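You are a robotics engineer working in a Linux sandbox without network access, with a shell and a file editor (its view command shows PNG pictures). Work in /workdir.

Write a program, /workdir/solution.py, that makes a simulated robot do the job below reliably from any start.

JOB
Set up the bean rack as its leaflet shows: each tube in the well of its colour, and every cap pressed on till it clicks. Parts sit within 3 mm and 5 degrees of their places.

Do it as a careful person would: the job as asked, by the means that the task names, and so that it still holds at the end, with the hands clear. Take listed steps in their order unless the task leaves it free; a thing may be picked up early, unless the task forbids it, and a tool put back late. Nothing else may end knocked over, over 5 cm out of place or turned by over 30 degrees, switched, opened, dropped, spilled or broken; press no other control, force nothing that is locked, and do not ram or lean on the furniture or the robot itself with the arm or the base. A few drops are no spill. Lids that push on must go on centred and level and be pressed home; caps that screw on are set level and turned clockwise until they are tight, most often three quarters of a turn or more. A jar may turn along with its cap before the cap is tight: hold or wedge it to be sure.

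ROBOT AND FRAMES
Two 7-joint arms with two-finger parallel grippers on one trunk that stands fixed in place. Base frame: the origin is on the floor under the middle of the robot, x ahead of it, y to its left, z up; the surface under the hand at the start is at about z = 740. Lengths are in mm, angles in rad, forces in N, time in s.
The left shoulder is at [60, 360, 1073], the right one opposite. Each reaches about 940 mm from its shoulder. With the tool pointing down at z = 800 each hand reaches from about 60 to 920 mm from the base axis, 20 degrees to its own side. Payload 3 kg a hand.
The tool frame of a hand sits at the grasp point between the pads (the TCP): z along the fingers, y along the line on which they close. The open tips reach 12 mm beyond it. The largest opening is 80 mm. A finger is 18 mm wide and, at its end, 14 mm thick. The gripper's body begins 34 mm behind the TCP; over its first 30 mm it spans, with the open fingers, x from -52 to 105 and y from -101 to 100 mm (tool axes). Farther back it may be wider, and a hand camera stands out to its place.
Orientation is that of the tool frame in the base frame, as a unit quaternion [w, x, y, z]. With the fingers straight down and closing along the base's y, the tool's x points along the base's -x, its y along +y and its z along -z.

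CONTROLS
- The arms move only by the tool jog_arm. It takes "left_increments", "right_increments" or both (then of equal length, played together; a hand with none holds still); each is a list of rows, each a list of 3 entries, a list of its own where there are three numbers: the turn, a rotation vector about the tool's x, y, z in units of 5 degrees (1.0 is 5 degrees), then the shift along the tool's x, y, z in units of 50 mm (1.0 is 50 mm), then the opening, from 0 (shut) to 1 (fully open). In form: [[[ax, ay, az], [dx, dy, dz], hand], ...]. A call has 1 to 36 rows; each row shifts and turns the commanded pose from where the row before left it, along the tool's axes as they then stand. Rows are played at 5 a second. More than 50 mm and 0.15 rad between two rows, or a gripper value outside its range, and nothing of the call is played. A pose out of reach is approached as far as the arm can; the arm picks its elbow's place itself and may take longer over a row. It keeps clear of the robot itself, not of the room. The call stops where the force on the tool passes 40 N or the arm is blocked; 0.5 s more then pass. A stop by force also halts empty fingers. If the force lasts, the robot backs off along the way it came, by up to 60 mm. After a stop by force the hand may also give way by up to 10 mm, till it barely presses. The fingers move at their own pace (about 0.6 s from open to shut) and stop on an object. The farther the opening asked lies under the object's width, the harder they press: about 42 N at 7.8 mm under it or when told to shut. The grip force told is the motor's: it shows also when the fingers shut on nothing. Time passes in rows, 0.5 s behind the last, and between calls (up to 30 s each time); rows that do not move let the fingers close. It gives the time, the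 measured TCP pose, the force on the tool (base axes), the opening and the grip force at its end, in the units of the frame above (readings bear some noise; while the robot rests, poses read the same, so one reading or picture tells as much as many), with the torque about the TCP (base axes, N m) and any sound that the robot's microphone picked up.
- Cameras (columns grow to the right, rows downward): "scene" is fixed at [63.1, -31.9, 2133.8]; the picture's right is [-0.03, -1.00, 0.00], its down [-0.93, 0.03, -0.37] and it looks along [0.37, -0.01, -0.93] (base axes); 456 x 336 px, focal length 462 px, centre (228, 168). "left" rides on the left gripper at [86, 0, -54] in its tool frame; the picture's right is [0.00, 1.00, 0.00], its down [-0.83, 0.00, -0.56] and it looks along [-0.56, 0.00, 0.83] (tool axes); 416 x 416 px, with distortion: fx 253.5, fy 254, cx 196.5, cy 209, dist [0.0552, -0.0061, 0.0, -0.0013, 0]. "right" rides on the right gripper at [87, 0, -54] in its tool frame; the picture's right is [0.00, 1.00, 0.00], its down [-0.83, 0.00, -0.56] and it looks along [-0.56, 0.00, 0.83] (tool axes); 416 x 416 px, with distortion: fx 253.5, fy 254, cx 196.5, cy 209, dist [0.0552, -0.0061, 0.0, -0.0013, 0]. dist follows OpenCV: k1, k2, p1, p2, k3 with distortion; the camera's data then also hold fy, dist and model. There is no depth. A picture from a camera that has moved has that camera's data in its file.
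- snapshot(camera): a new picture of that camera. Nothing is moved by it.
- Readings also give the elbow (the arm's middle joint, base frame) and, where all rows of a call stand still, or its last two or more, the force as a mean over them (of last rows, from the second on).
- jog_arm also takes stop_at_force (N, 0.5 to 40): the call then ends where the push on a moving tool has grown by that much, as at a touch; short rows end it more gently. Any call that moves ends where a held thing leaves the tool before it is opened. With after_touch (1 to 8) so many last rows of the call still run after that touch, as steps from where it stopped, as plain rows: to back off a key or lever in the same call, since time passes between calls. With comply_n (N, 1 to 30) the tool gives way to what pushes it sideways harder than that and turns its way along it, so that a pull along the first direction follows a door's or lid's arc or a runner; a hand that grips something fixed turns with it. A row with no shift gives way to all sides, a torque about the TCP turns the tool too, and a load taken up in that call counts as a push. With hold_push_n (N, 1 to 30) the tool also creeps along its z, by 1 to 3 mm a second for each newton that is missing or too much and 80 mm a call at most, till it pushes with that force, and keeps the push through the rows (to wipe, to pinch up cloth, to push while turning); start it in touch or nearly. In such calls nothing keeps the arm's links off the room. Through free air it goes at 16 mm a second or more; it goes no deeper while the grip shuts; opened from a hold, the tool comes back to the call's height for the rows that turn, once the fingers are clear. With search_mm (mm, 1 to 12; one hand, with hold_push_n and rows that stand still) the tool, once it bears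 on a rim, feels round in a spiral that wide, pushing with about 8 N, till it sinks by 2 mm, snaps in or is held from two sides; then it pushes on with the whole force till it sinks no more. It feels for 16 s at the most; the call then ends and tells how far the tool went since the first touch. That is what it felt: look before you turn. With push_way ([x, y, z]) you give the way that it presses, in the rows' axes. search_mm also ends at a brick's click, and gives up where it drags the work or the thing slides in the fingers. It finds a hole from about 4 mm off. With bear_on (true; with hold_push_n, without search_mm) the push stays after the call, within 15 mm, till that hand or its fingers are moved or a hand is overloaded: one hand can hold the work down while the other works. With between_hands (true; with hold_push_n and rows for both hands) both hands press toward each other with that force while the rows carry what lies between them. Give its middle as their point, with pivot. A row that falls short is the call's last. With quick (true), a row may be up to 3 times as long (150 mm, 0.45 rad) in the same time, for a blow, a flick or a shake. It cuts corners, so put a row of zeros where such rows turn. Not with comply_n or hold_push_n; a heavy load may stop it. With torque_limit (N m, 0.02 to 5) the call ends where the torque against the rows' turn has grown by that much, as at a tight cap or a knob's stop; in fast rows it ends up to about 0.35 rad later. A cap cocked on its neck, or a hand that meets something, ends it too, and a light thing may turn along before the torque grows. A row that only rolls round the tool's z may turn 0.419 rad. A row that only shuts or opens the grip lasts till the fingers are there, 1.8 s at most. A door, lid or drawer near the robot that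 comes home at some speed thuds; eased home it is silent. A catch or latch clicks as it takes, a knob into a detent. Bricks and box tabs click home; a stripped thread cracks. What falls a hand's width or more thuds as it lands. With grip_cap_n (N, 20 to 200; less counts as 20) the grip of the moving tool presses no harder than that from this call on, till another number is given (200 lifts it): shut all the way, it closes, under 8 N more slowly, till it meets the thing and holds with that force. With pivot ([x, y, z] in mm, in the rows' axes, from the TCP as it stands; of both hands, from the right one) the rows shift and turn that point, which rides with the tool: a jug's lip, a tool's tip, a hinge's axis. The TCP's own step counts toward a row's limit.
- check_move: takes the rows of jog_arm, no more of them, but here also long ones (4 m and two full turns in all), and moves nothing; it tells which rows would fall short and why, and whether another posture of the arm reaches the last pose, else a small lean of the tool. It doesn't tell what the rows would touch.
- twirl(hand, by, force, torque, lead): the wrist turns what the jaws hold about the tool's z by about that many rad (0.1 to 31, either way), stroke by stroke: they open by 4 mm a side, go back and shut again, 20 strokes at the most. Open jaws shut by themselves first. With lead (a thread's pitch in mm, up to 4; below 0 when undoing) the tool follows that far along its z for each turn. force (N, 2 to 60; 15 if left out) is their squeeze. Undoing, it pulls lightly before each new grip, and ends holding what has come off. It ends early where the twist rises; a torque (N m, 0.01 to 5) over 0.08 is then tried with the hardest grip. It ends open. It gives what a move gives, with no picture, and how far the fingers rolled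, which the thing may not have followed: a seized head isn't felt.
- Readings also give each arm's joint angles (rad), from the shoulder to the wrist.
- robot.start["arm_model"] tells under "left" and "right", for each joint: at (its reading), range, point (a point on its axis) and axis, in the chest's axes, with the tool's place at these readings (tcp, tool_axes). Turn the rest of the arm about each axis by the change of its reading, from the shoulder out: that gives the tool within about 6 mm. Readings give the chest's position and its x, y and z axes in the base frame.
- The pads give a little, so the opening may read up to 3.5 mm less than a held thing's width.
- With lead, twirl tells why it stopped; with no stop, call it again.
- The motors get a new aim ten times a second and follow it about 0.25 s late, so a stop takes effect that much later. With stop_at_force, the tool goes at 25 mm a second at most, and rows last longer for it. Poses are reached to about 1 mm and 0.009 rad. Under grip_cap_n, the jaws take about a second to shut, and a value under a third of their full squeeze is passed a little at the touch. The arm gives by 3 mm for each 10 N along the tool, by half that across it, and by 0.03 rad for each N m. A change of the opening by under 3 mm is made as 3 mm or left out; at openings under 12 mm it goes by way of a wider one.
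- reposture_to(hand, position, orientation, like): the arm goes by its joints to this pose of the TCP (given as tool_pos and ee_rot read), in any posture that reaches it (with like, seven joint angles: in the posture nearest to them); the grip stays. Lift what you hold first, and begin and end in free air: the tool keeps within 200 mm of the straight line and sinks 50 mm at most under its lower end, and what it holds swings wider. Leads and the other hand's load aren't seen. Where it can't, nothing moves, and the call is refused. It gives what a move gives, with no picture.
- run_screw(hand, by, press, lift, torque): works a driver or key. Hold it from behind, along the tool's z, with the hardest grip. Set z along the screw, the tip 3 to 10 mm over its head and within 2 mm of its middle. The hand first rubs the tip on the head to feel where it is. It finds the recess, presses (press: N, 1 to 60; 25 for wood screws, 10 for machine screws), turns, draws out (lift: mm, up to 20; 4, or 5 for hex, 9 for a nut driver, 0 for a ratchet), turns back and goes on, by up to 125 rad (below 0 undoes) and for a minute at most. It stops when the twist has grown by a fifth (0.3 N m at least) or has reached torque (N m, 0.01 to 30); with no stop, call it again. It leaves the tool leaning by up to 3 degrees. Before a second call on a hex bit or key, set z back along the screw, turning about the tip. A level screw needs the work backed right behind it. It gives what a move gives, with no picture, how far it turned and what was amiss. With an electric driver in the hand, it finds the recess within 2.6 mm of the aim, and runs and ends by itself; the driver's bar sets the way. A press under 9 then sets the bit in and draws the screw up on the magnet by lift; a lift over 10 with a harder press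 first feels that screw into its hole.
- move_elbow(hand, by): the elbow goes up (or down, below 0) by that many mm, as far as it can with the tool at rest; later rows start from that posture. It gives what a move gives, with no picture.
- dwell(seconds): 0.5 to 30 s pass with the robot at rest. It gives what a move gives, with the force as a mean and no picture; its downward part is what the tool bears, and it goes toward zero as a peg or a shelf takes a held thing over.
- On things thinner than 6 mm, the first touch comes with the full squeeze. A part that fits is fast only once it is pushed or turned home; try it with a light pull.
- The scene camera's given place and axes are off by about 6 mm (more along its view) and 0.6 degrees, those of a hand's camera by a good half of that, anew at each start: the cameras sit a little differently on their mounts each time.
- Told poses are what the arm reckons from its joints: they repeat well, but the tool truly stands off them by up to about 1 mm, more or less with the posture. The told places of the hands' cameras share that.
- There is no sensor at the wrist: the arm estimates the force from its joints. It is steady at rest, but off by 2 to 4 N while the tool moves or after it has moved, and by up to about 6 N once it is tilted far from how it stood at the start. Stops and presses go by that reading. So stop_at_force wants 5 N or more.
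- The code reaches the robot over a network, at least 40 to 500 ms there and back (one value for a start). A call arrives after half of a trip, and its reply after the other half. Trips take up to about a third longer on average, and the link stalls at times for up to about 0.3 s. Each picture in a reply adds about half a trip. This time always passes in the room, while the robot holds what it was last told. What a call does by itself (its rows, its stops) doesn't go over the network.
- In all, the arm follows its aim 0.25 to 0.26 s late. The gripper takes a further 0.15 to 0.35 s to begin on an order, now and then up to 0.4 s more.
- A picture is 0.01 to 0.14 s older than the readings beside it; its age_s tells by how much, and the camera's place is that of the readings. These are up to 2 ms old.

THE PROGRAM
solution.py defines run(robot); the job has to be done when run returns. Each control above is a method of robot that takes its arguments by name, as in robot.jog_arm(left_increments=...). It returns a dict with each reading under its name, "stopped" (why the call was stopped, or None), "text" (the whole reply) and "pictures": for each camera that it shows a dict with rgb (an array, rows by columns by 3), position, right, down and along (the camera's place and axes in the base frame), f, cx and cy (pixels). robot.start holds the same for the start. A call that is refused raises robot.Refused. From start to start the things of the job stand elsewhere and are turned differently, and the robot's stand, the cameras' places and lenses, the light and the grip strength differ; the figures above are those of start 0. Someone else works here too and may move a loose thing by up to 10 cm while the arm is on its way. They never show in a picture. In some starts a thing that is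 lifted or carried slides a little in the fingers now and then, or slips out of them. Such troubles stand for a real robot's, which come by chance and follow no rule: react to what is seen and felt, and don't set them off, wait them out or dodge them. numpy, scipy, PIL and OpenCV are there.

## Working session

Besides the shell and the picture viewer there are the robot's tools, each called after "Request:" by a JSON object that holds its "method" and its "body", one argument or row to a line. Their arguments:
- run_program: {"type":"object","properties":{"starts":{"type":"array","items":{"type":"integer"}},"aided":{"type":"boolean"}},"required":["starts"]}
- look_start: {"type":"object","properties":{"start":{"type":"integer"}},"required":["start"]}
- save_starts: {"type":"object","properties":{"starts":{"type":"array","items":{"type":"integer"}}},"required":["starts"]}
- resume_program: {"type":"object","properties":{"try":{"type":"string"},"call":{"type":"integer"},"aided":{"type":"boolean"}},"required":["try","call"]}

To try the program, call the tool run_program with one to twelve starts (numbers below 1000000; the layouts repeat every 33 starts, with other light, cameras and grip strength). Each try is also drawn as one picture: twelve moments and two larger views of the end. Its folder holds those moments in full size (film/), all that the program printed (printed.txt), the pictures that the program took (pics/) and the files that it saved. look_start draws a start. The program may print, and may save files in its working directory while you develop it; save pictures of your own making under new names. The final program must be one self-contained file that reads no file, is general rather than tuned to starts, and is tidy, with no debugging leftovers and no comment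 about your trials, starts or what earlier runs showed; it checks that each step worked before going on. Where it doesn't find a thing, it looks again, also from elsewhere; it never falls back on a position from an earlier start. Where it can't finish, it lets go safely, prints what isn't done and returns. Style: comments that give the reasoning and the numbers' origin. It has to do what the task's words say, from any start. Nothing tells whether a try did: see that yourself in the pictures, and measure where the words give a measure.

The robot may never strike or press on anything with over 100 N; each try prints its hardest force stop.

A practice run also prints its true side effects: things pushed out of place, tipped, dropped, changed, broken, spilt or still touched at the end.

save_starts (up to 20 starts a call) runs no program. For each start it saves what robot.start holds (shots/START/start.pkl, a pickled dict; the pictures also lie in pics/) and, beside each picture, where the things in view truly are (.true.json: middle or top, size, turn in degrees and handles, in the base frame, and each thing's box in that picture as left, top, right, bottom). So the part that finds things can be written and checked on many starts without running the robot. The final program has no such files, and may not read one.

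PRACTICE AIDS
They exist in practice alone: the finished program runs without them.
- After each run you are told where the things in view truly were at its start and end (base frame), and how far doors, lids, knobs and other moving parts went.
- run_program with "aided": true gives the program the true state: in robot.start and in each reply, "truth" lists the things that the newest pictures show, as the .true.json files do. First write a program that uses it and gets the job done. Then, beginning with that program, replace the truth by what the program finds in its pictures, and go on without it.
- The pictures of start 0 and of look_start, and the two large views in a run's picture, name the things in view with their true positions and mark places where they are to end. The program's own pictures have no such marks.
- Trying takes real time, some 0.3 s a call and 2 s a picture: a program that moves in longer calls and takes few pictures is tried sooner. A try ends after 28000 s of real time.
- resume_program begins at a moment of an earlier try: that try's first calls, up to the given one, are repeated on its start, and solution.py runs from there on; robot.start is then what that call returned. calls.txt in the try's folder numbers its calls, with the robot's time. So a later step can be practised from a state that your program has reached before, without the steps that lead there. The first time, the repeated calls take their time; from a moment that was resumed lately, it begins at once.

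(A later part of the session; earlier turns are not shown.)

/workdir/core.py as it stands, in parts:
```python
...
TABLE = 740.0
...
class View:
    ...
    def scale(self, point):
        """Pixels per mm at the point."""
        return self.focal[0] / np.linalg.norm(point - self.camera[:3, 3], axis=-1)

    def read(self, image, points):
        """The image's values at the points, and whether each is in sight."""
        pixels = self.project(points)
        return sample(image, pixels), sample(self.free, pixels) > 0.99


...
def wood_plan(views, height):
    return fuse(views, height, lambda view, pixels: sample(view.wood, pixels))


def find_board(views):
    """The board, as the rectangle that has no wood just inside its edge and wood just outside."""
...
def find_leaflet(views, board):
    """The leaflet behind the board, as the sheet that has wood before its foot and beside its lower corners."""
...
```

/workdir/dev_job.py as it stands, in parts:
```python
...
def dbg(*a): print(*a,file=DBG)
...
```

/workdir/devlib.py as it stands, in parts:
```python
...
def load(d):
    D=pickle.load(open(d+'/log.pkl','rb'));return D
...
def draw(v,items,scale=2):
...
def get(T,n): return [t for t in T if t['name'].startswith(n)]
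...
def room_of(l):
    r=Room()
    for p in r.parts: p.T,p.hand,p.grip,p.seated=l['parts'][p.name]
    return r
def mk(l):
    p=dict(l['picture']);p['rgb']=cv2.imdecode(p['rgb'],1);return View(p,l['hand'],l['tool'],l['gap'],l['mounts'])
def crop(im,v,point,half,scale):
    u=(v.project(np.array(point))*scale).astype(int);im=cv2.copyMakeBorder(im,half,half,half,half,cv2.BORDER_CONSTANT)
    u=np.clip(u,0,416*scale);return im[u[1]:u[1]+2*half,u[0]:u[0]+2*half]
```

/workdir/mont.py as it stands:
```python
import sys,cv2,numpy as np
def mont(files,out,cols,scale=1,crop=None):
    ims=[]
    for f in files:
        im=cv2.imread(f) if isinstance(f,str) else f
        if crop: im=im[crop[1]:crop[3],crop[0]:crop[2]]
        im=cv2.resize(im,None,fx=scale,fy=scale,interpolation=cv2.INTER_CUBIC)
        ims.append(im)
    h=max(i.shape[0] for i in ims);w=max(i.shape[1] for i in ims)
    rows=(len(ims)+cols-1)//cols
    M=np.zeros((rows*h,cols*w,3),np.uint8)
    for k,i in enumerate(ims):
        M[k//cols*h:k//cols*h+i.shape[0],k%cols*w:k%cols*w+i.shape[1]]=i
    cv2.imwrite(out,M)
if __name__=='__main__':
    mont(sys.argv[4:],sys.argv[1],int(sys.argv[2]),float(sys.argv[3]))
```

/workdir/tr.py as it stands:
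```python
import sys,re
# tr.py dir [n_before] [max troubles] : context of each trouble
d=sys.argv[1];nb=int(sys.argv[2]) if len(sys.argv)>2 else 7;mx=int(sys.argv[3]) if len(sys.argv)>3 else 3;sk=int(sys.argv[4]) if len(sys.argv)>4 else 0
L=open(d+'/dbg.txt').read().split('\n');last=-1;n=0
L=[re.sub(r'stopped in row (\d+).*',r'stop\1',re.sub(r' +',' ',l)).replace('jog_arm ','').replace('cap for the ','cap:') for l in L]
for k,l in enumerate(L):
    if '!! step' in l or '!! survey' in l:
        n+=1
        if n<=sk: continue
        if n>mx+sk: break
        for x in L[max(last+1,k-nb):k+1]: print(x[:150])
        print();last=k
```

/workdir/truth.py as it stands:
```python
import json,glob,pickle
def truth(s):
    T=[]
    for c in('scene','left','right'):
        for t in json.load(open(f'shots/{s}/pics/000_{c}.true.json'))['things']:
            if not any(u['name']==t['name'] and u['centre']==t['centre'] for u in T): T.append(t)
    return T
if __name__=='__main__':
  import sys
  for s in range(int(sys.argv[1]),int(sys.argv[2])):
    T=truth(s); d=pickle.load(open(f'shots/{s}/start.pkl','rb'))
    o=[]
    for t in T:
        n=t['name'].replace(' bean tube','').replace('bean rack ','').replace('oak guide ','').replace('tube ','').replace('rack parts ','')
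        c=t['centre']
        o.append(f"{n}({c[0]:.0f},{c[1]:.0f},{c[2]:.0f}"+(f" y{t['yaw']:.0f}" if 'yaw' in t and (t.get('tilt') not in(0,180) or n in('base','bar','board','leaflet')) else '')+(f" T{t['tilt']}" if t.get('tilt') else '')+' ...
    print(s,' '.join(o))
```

```bash
cd /workdir && grep -v "fit " runs/019_start95/dbg.txt | sed 's/  */ /g; s/stopped in row \([0-9]*\) ([a-z ]*): \(.\{22\}\).*/stop\1 \2/' | cut -c1-200 | head -75; grep -v "fit " runs/019_start93/dbg.txt | sed 's/  */ /g; s/stopped in row \([0-9]*\) ([a-z ]*): \(.\{22\}\).*/stop\1 \2/' | cut -c1-200 | head -26
```

```text
#0 t0 survey
 bas[704 50 775]z1.0 gui[565 50 774]z1.0 red[461 113 787]z1.0 yel[687 271 804]z1.0 gre[459 233 787]z1.0 blu[623 78 804]z1.0 pur[845 281 755]z0.0 cap[498 -4 757]z0.8 cap[ 497 -100 757]z0.8 cap[ 508 -23
#30 t59 step base
 #33 t90 close_on base left [704.8 41.8 785.1] y-90 l25
 gap 45.9 grip [3. 0. 9.9] q [ 0.4 1.1 0.2 1.1 -0.6 1.3 -0.8]
 SHORT left [703.8 43.8 784.4] y-90 l25 wanted [704.8 41.8 792.1] y-90 l25 [ 0.4 1.1 0.2 1.1 -0.5 1.3 -0.8]
 SHORT left [335.1 16.6 794.4] y-90 l25 wanted [334.2 18. 787.4] y-90 l25 [ 0.6 0.4 0.4 2.3 -0.5 0.9 -0.2]
 !! step Trouble('the base could not be set down')
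#42 t109 survey
 #42 t109 leave base
 !! leave Trouble('there is no place to leave the base')
 #57 jog_arm left [ 610.9 302.2 1146.2] F[ 1.1 -0.3 0.3] gap0.0 thud stop15 the held thing left th
 !! survey Trouble('the base has left the fingers')
#57 t148 survey
 bas[698 169 774]z1.0 gui[565 50 773]z1.0 red[461 113 787]z1.0 yel[687 271 803]z1.0 gre[459 233 787]z1.0 blu[623 78 803]z1.0 pur[845 281 755]z0.0 cap[ 497 -100 757]z0.8 cap[498 -4 757]z0.8 cap[ 508 -2
#86 t206 step base
 #86 t206 make_room base
 #89 t235 close_on yellow tube left [688.1 269.8 835.1] y-54 l0
 gap 29.6 grip [-0. 0. 32.2] q [-0.1 0.6 0.2 1.9 -0.2 0.7 -0.7]
 #93 t241 leave yellow tube
 DROP yellow tube [ 699.5 -100.1 875.9]
 !! leave Trouble('the yellow tube has left the fingers')
 !! make_room Trouble('the yellow tube has left the fingers')
 !! step Trouble('the yellow tube has left the fingers')
#96 t248 survey
 bas[697 169 774]z1.0 gui[565 50 773]z1.0 red[461 113 787]z1.0 yel[ 700 -103 803]z1.0 gre[459 233 788]z1.0 blu[623 78 803]z1.0 pur[845 281 755]z0.0 cap[ 497 -100 757]z0.8 cap[498 -4 757]z0.8 cap[ 508 
#125 t307 step base
 #127 reposture_to right [ 605. -330.5 1169.7] F[-0.1 0.2 -0.7] gap80.0 
 #129 t338 close_on base left [693.1 174.7 784.9] y124 l25
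 #132 jog_arm left [692.5 174.2 782.8] F[1.7 0.7 2. ] gap58.0 stop6 the force on the tool 
 gap 45.8 grip [ 2.3 0. 11.7] q [0.2 0.7 0.2 1.9 0.8 0.3 1.7]
 SHORT left [692.3 173.2 788.2] y124 l25 wanted [692.5 174.2 795.8] y124 l25 [0.2 0.7 0.1 1.9 0.8 0.3 1.7]
 #136 jog_arm left [662.4 159.7 937.9] F[ 2.5 -0.2 0.9] gap0.0 stop12 the held thing left th
 !! step Trouble('the base has left the fingers')
#136 t351 survey
 bas[646 166 774]z1.0 gui[308 135 748]z1.0 red[357 91 754]z-0.0 yel[ 700 -103 803]z1.0 gre[459 233 787]z1.0 blu[623 78 803]z1.0 pur[844 281 755]z0.0 cap[ 508 -234 757]z0.8 cap[ 526 -173 765]z1.0 cap[4
#165 t410 step base
 #168 t435 close_on base left [646. 166.3 782.6] y-54 l1
 #171 jog_arm left [646.6 166.4 780. ] F[ 3.2 -0.3 1.9] gap58.0 stop6 the force on the tool 
 gap 45.8 grip [-0.8 0. 6.3] q [ 0.3 0.7 0. 1.9 -0. 0.6 -0.6]
 #177 t454 lower base
 #180 jog_arm left [ 303.8 -123.7 769. ] F[ 1.1 -0.5 -11.9] gap45.8 stop5 the force on the tool 
 #181 jog_arm left [ 303.8 -123.4 768.9] F[ 1.6 -0.1 -12.4] gap45.8 stop4 the force on the tool 
 #182 jog_arm left [ 303.4 -124.2 768.9] F[ 1.3 -0.7 -12.3] gap45.8 stop4 the force on the tool 
 -> False left [ 0.3 0.2 24.9] [ 303.9 -123.8 789.1] y-90 l0
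 !! step Trouble('the base could not be set down')
#183 t463 survey
 #183 t463 leave base
 #184 jog_arm left [486.4 1.9 906.8] F[-1. -1.7 1.1] gap0.0 thud stop21 the held thing left th
 !! leave Trouble('the base has left the fingers')
 bas[472 26 769]z1.0 gui[308 135 748]z1.0 red[353 97 754]z-0.0 yel[ 699 -103 803]z1.0 gre[459 233 787]z1.0 blu[623 78 803]z1.0 pur[845 281 755]z0.0 cap[ 508 -234 757]z0.8 cap[ 527 -173 765]z1.0 cap[48
#213 t526 step base
 #215 reposture_to right [ 605.1 -330. 1170.5] F[-0.6 0.6 -0.8] gap80.0 
 #217 t554 close_on base left [470.9 26.1 777.2] y0 l5
 #220 jog_arm left [471.2 25.8 775.6] F[ 1.7 -0.7 1.9] gap58.0 stop6 the force on the tool 
 gap 45.8 grip [0. 0. 7.3] q [ 0.6 0.5 0.1 2.3 -0.3 0.3 0.9]
 SHORT left [470.2 27. 785.7] y0 l4 wanted [471.2 25.8 788.6] y0 l5 [ 0.6 0.5 0.1 2.3 -0.3 0.3 0.9]
 SHORT left [ 334.3 -100. 790.9] y-90 l1 wanted [ 334.2 -100.2 787.1] y-90 l0 [ 0.6 0.5 0.4 2.2 -0.4 0.4 -0.2]
 #225 t570 lower base
 #228 jog_arm left [334.2 -99.6 766.4] F[ -0.6 -0.6 -16.1] gap45.8 stop4 the force on the tool 
 -> True left [0. 0.5 4.5] [334.2 -99.6 766.4] y-90 l0
#231 t577 step guide bar
 #231 t577 make_room guide bar
 !! make_room Trouble('the guide bar is out of reach')
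 !! step Trouble('the guide bar is out of reach')
#231 t577 survey
 #260 t638 check_seats
 bas*[ 336 -100 758]z1.0 gui[308 135 748]z1.0 red[353 97 754]z-0.0 yel[ 699 -103 803]z1.0 gre[459 233 787]z1.0 blu[623 78 803]z1.0 pur[845 281 755]z0.0 cap[ 508 -234 757]z0.8 cap[ 527 -173 765]z1.0 ca
#262 t644 step guide bar
 #262 t644 make_room guide bar
 !! make_room Trouble('the guide bar is out of reach')
 !! step Trouble('the guide bar is out of reach')
#262 t644 survey
 #292 t721 check_seats
 bas*[ 336 -100 758]z1.0 gui[308 135 748]z1.0 red[353 97 755]z-0.0 yel[ 699 -103 804]z1.0 gre[459 233 788]z1.0 blu[623 78 804]z1.0 pur[844 281 755]z0.0 cap[ 508 -234 757]z0.8 cap[ 527 -173 765]z1.0 ca
#0 t0 survey
 bas[807 2 776]z1.0 gui[667 -2 775]z1.0 red[562 77 755]z0.0 yel[845 212 804]z1.0 gre[618 179 804]z1.0 blu[798 347 754]z-0.0 pur[790 188 804]z1.0 cap[ 605 -206 758]z0.8 cap[ 836 -248 765]z1.0 cap[ 709 
#30 t65 step base
 #33 t102 close_on base left [806.7 9.6 786.2] y92 l25
 gap 46.0 grip [3.1 0. 9.4] q [0.4 1.3 0. 0.7 0.5 1. 1.7]
 SHORT left [805.4 10.1 783.7] y91 l25 wanted [806.7 9.6 793.2] y92 l25 [0.4 1.3 0. 0.8 0.5 1. 1.7]
 SHORT left [438.8 8.2 800.1] y-88 l25 wanted [436.8 9.5 790.3] y-88 l25 [ 0.6 0.5 0.3 2.1 -0.5 1. -0.4]
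 !! step Trouble('the base could not be set down')
#42 t123 survey
 #42 t123 leave base
 !! leave Trouble('there is no place to leave the base')
 #43 jog_arm left [ 423.9 164.2 1079.6] F[0.9 0. 0.3] gap32.7 thud stop28 the held thing left th
 bas[536 140 769]z1.0 gui[716 19 766]z1.0 red[545 10 755]z0.0 yel[847 212 803]z1.0 gre[651 267 771]z-0.0 blu[798 346 754]z-0.0 pur[790 187 804]z1.0 cap[ 605 -207 758]z0.8 cap[ 836 -248 765]z1.0 cap[ 7
#70 t190 step base
 #73 t218 close_on base left [535.3 140.5 776.8] y-13 l4
 #76 jog_arm left [535.6 140.4 773.7] F[ 0.5 -0.6 1.5] gap57.7 stop6 the force on the tool 
 gap 46.0 grip [0.1 0. 5.5] q [ 0.3 0.5 0.1 2.3 -0.3 0.3 0.4]
 #81 t233 lower base
 #84 jog_arm left [438.3 -8.3 765.6] F[ 0.1 0.9 -14.8] gap46.0 stop6 the force on the tool 
 -> True left [0.6 0. 2.8] [438.3 -8.3 765.6] y-88 l0
#87 t242 step guide bar
 #90 t252 close_on guide bar right [715.4 19.1 770.9] y25 l0
 gap 45.3 grip [0.2 0. 4.7] q [ 0.4 1.1 0.2 1.2 -0.2 0.9 0.2]
 #99 t271 lower guide bar
 #102 jog_arm right [438.4 -8.3 806.7] F[ 0.7 -1.3 -0.3] gap45.3 stop14 the force on the tool 
 -> True left [ 0.5 -0.3 1.5] [438.4 -8.3 806.7] y91 l0
```

View /workdir/runs/019_start95/film.png

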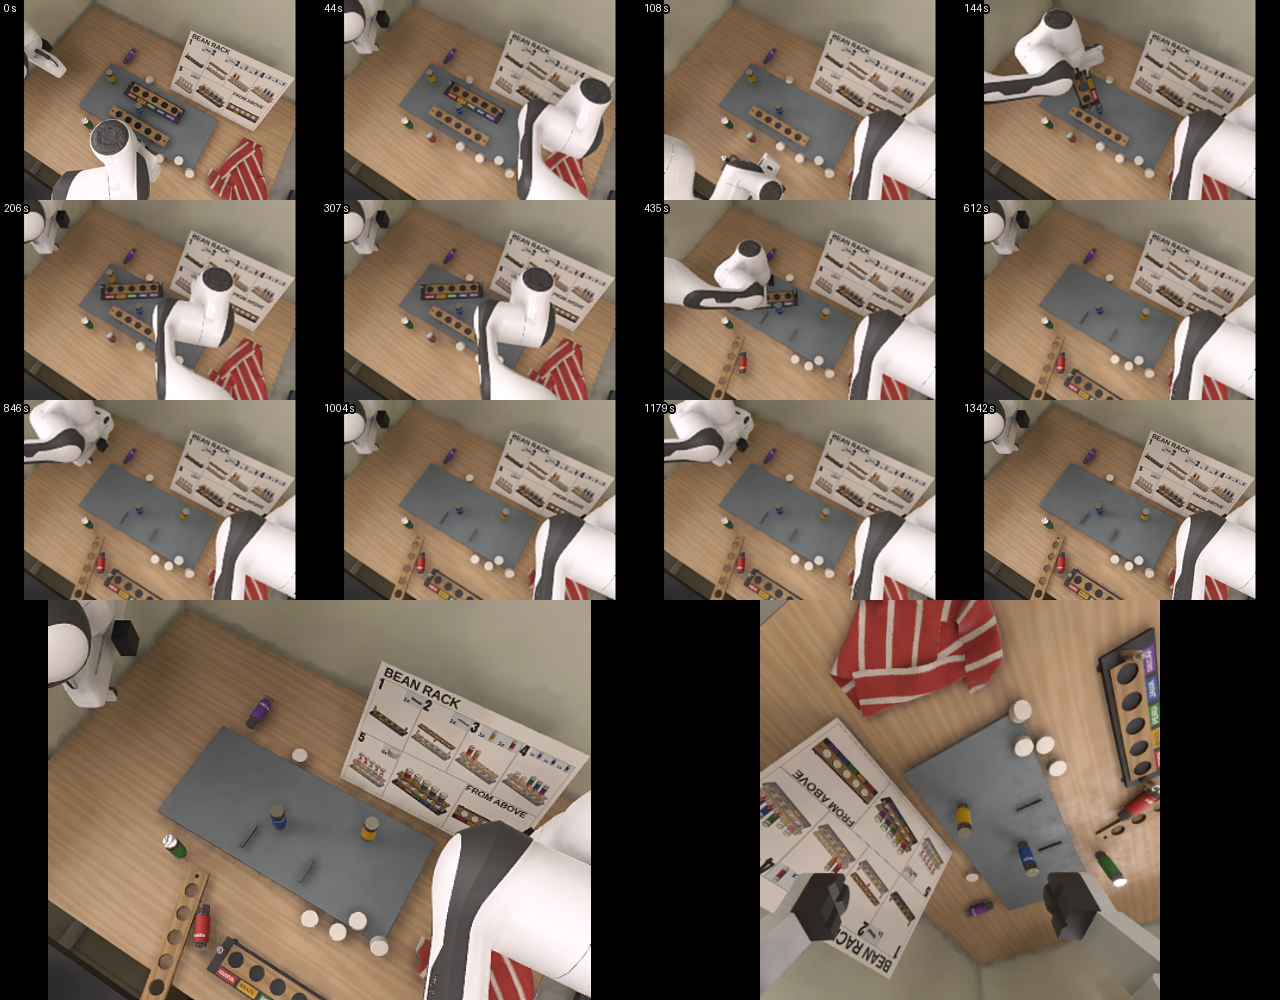

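```bash
cd /workdir && cat > t20.py <<'E'
from devlib import *
from mont import mont
# where did the named part lie at the last survey: best view, and save the room for the planner
cases=[a.split(':') for a in sys.argv[2:]];ims=[]
for n,name in cases:
    d=glob.glob(f'runs/{sys.argv[1]}_start{n}')[0];L=load(d)['log']
    txt=open(d+'/dbg.txt').read();m=[x for x in re.finditer(r'#(\d+) t\d+ make_room '+name,txt)];call=int(m[min(1,len(m)-1)].group(1))
    i=max(k for k,l in enumerate(L) if l['call']<=call);j=min(k for k,l in enumerate(L) if l['call']>call)
    r=room_of(L[j]);u=[p for p in r.parts if p.name.startswith(name)][0]
    V=[mk(l) for l in L[i-15:i+1]];r.board=find_board(V);r.leaflet=find_leaflet(V,r.board);r.wood=wood_plan(V,TABLE)
    pickle.dump((r.board,r.leaflet,r.wood,L[j]['parts'],u.name,int(n)),open(f'data/case_{n}.pkl','wb'))
    v=max(V,key=lambda v:v.read(v.free,u.T[:3,3])[1]*v.scale(u.T[:3,3]))
    t=get(L[L.index(next(l for l in L[i-15:i+1] if np.allclose(l['tool'],v.tool)))]['truth'],'oak' if u is r.bar else name.split()[0]+' bean') if 0 else ''
    print(n,u.T[:3,3],u.T[:3,2]*100,u.T[:3,0]*100)
    ims.append(crop(draw(v,[(u.outline,u.T)],1.5),v,u.T[:3,3],170,1.5))
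mont(ims,'m.png',4,1)
E
OMP_NUM_THREADS=1 python3 t20.py 019 90:purple 91:yellow 92:purple 94:yellow 95:guide 97:guide 98:guide; cp m.png m1.png; OMP_NUM_THREADS=1 python3 t20.py 018 82:guide; cp m1.png m.png; python3 tr.py runs/019_start93 3 3 3;  python3 tr.py runs/019_start92 8 1 12
```

```text
90 [491.2 -91.2 753.4] [  -0.1 -100.    -0.2] [ -0.1  -0.2 100. ]
82 [397.  125.4 756.5] [37.4 -0.2 92.7] [  0.2 100.    0.1]
 fit see_on_rack v108 d[-1.2 -0.3 -5.9] r[-1.2 -0.1 0. ] sh0.91 n58
 fit see_on_rack v108 d[ -1.2 -0.3 -10.9] r[-1.2 -0.1 0. ] sh0.91 n58
#401 t998 step cap:purple tube
 !! step Trouble('the cap:purple tube is not where it was')

 fit see_on_rack v125 d[ 9.7 4.5 -4.8] r[ 4.4 -24.5 0.2] sh0.31 n67
 bas*[439 -9 760]z1.0 gui*[439 -9 802]z1.0 red*[ 442 -109 801]z1.0 yel*[441 -59 801]z1.0 gre*[439 -9 801]z1.0 blu*[438 41 801]z1.0 pur*[436 91 801]z1.
#438 t1103 step cap:purple tube
 !! step Trouble('the cap:purple tube is not where it was')

 #486 right [ 688.2 -156.6 780.6] F[ 1.3 -1.3 0. ] gap35.2 stop7
 -> True left [-0.2 -0.8 1.3] [ 688.2 -156.6 780.6] y101 l25
 !! leave Trouble('the cap:purple tube is not where it was')
 !! step Trouble('the cap:purple tube is not where it was')

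 fit see_on_rack v241 d[ 0.4 -0.6 2.4] r[-1.5 0.4 -0. ] sh0.96 n57
 fit see_on_rack v241 d[ 0.4 -0.6 -1.6] r[-1.6 0.4 -0. ] sh0.96 n57
 fit see_on_rack v241 d[ 0.4 -0.6 -6.5] r[-1.5 0.4 -0. ] sh0.96 n57
 fit see_on_rack v241 d[ 0.4 -0.6 -11.5] r[-1.5 0.4 -0. ] sh0.96 n57
#643 t1613 step cap:blue tube
 hollow look_again -0.07
 #645 t1624 close_on cap:blue tube left [784.6 117.7 763.3] y-0 l7
 !! close_on Trouble('the fingers missed the cap:blue tube')
 !! step Trouble('the fingers missed the cap:blue tube')
Traceback (most recent call last):
  File "/workdir/t20.py", line 15, in <module>
    ims.append(crop(draw(v,[(u.outline,u.T)],1.5),v,u.T[:3,3],170,1.5))
               ~~~~^^^^^^^^^^^^^^^^^^^^^^^^^^^^^^^^^^^^^^^^^^^^^^^^^^^
  File "/workdir/devlib.py", line 42, in crop
    u=np.clip(u,0,416*scale);return im[u[1]:u[1]+2*half,u[0]:u[0]+2*half]
                                    ~~^^^^^^^^^^^^^^^^^^^^^^^^^^^^^^^^^^^
TypeError: slice indices must be integers or None or have an __index__ method
Traceback (most recent call last):
  File "/workdir/t20.py", line 15, in <module>
    ims.append(crop(draw(v,[(u.outline,u.T)],1.5),v,u.T[:3,3],170,1.5))
               ~~~~^^^^^^^^^^^^^^^^^^^^^^^^^^^^^^^^^^^^^^^^^^^^^^^^^^^
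  File "/workdir/devlib.py", line 42, in crop
    u=np.clip(u,0,416*scale);return im[u[1]:u[1]+2*half,u[0]:u[0]+2*half]
                                    ~~^^^^^^^^^^^^^^^^^^^^^^^^^^^^^^^^^^^
TypeError: slice indices must be integers or None or have an __index__ method
```

View /workdir/m.png

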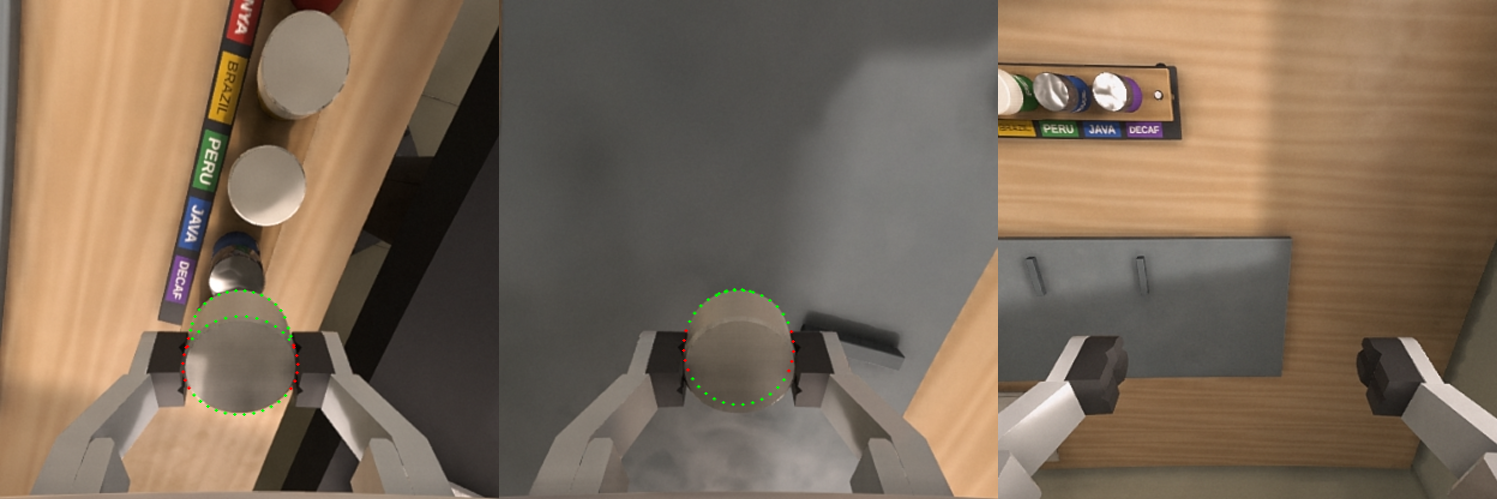

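```bash
cd /workdir && sed -i 's/u=np.clip(u,0,416\*scale);/u=np.clip(u,0,416*scale).astype(int);/' devlib.py && OMP_NUM_THREADS=1 python3 t20.py 018 82:guide; OMP_NUM_THREADS=1 python3 t20.py 019 90:purple 91:yellow 92:purple 94:yellow 95:guide 97:guide 98:guide; grep -n "40 N\|passed" runs/019_start92/dbg.txt | cut -c1-200; grep -B12 "fingers missed" runs/019_start92/dbg.txt | head -8 | cut -c1-150 | tail -3;  grep -i "40\b" runs/019_start92/calls.txt | head -3 | cut -c1-200
```

```text
82 [397.  125.4 756.5] [37.4 -0.2 92.7] [  0.2 100.    0.1]
90 [491.2 -91.2 753.4] [  -0.1 -100.    -0.2] [ -0.1  -0.2 100. ]
91 [884.7 -21.9 755.2] [96.1 27.8  0.1] [  0.   -0.4 100. ]
92 [391.3 -20.8 754.8] [   1.5 -100.     1.9] [  0.2   1.9 100. ]
94 [442.8 -10.  753.5] [ 10.9 -99.4   0.4] [  0.1   0.4 100. ]
95 [307.6 135.3 748.2] [-1.3  4.1 99.9] [-96.2 -27.4  -0.1]
97 [232.5  23.6 743.1] [-71.4  -0.4  70. ] [ -0.8 100.   -0.2]
98 [400.6 -11.1 750.8] [ 4.7  0.2 99.9] [-5.6 99.8  0. ]
238:    #138 jog_arm right [ 684.5 -221.5  770.3] F[0.4 0.9 0.1] gap41.9  stopped in row 9 (right hand): the force on the tool passed its limit at 40 N (the readings are from after the
    fit see_on_rack v241 d[ 0.4 -0.6  2.4] r[-1.5  0.4 -0. ] sh0.96 n57
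    fit see_on_rack v241 d[ 0.4 -0.6 -1.6] r[-1.6  0.4 -0. ] sh0.96 n57
    fit see_on_rack v241 d[ 0.4 -0.6 -6.5] r[-1.5  0.4 -0. ] sh0.96 n57
40 107.0 s jog_arm
140 329.8 s jog_arm
240 577.5 s snapshot
```

View /workdir/m.png

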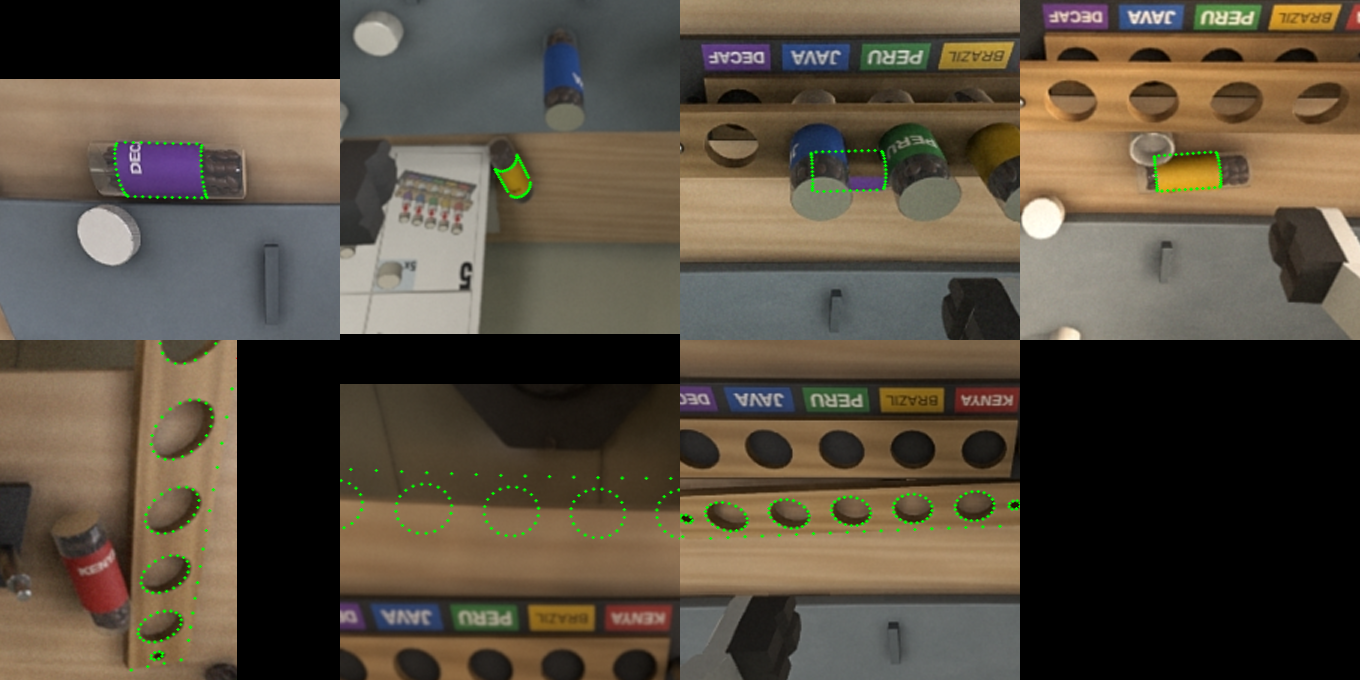

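```bash
cd /workdir && sed -n 228,244p runs/019_start92/dbg.txt | sed 's/  */ /g' | cut -c1-330; cat > t16.py <<'E'
from devlib import *
from mont import mont
ims=[]
L=load('runs/019_start97')['log'][-30:]
P=np.array([402,3,761.])
print([get(l['truth'],'oak') for l in L][3])
V=sorted([mk(l) for l in L[:16]],key=lambda v:-v.read(v.free,P)[1].astype(float)*v.scale(P))
ims=[draw(v,[],.8) for v in V[:4]]
L=load('runs/019_start92')['log'];l=[l for l in L if l['call']<138][-1];r=room_of(l);u=r.tubes[2];v=mk(l);ims.append(draw(v,[(u.outline,u.T)],.8));print(get(l['truth'],'green bean'),u.T[:3,3],u.T[:3,2])
L=load('runs/019_start93')['log']
for c in (402,440):
    l=[l for l in L if l['call']>=c and l['tag']=='take'][0];r=room_of(l);u=r.caps[4];v=mk(l);ims.append(crop(draw(v,[(u.outline,u.T)],3),v,u.T[:3,3],166,3));print(min(get(l['truth'],'tube cap'),key=lambda t:np.linalg.norm(t['centre']-u.T[:3,3])),u.T[:3,3],u.T[:3,2]*100)
l=[l for l in L if l['call']>=486 and l['tag']=='release'][0];r=room_of(l);u=r.caps[4];v=mk(l);ims.append(crop(draw(v,[(u.outline,u.T)],3),v,u.T[:3,3],166,3));print(min(get(l['truth'],'tube cap'),key=lambda t:np.linalg.norm(t['centre']-u.T[:3,3])),u.T[:3,3],u.T[:3,2]*100)
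mont(ims,'m.png',4,1)
E
OMP_NUM_THREADS=1 python3 t16.py
```

```text
 fit see_on_rack v43 d[12.5 3.8 -8.5] r[ 6.4 -31.3 0.6] sh0.37 n81
 fit see_on_rack v43 d[ 1.7 0.6 -5.6] r[-0.2 1.1 0. ] sh0.31 n117
 fit see_on_rack v43 d[ 1.7 0.6 -9.7] r[-0.2 1.2 0. ] sh0.31 n117
 fit see_on_rack v43 d[-1.6 -0.2 7. ] r[ 0. -0.7 0. ] sh0.26 n117
 fit see_on_rack v43 d[0.7 0.8 3.1] r[-0.8 0.1 0. ] sh0.26 n117
 fit see_on_rack v43 d[-7.9 -0.4 8.1] r[ 12.2 -11.7 0.1] sh0.26 n116
 fit see_on_rack v43 d[0.9 3.9 2.5] r[-0. 6. -0.1] sh0.49 n117
 bas*[336 0 759]z1.0 gui*[336 0 801]z1.0 red*[336 100 800]z1.0 yel*[336 50 800]z1.0 gre[ 675 -233 771]z-0.0 blu[752 331 804]z1.0 pur[689 411 755]z-0.0 cap[ 680 -145 765]z1.0 cap[ 543 -220 765]z1.0 cap[ 627 -301 749]z-1.0 cap[784 117 758]z0.8 cap[ 705 -286 749]z-1.0
#134 t305 step green tube
 #136 t322 close_on green tube right [ 684.6 -221.4 770.2] y47 l12
 #138 jog_arm right [ 684.5 -221.5 770.3] F[0.4 0.9 0.1] gap41.9 stopped in row 9 (right hand): the force on the tool passed its limit at 40 N (the readings are from after the
 gap 29.1 grip [13.3 0. 3.1] q [ 0.1 0.8 0.2 1.7 -0.3 0.9 -0.4]
 #140 t330 hand_over green tube
 DROP green tube [556.8 -86.1 840.1]
 !! hand_over Trouble('the green tube has left the fingers')
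 !! step Trouble('the green tube has left the fingers')
#143 t338 survey
[{'name': 'oak guide bar', 'centre': [402.0, 3.0, 761.0], 'size': [286.0, 46.0, 10.0], 'yaw': -89.0, 'tilt': 50, 'foot_top_z': [740.0, 782.0]}]
[{'name': 'green bean tube', 'centre': [675.0, -232.0, 771.0], 'size': [30.0, 30.0, 95.0], 'yaw': -43.0, 'tilt': 90, 'foot_top_z': [750.0, 792.0]}] [ 675.5 -232.6  770.6] [-0.7 -0.7 -0. ]
{'name': 'tube cap', 'centre': [605.0, -148.0, 758.0], 'size': [36.0, 36.0, 18.0], 'yaw': 101.0, 'tilt': 90, 'foot_top_z': [735.0, 781.0]} [ 605.5 -148.6  758.6] [-98.4 -18.   -1. ]
{'name': 'tube cap', 'centre': [605.0, -148.0, 758.0], 'size': [36.0, 36.0, 18.0], 'yaw': 101.0, 'tilt': 90, 'foot_top_z': [735.0, 781.0]} [ 605.5 -148.6  758.7] [-98.4 -18.   -1.4]
{'name': 'tube cap', 'centre': [687.0, -163.0, 765.0], 'size': [36.0, 36.0, 18.0], 'yaw': -17.0, 'tilt': 0, 'foot_top_z': [756.0, 774.0]} [ 686.6 -152.7  774. ] [-10.4  57.6  81.1]
```

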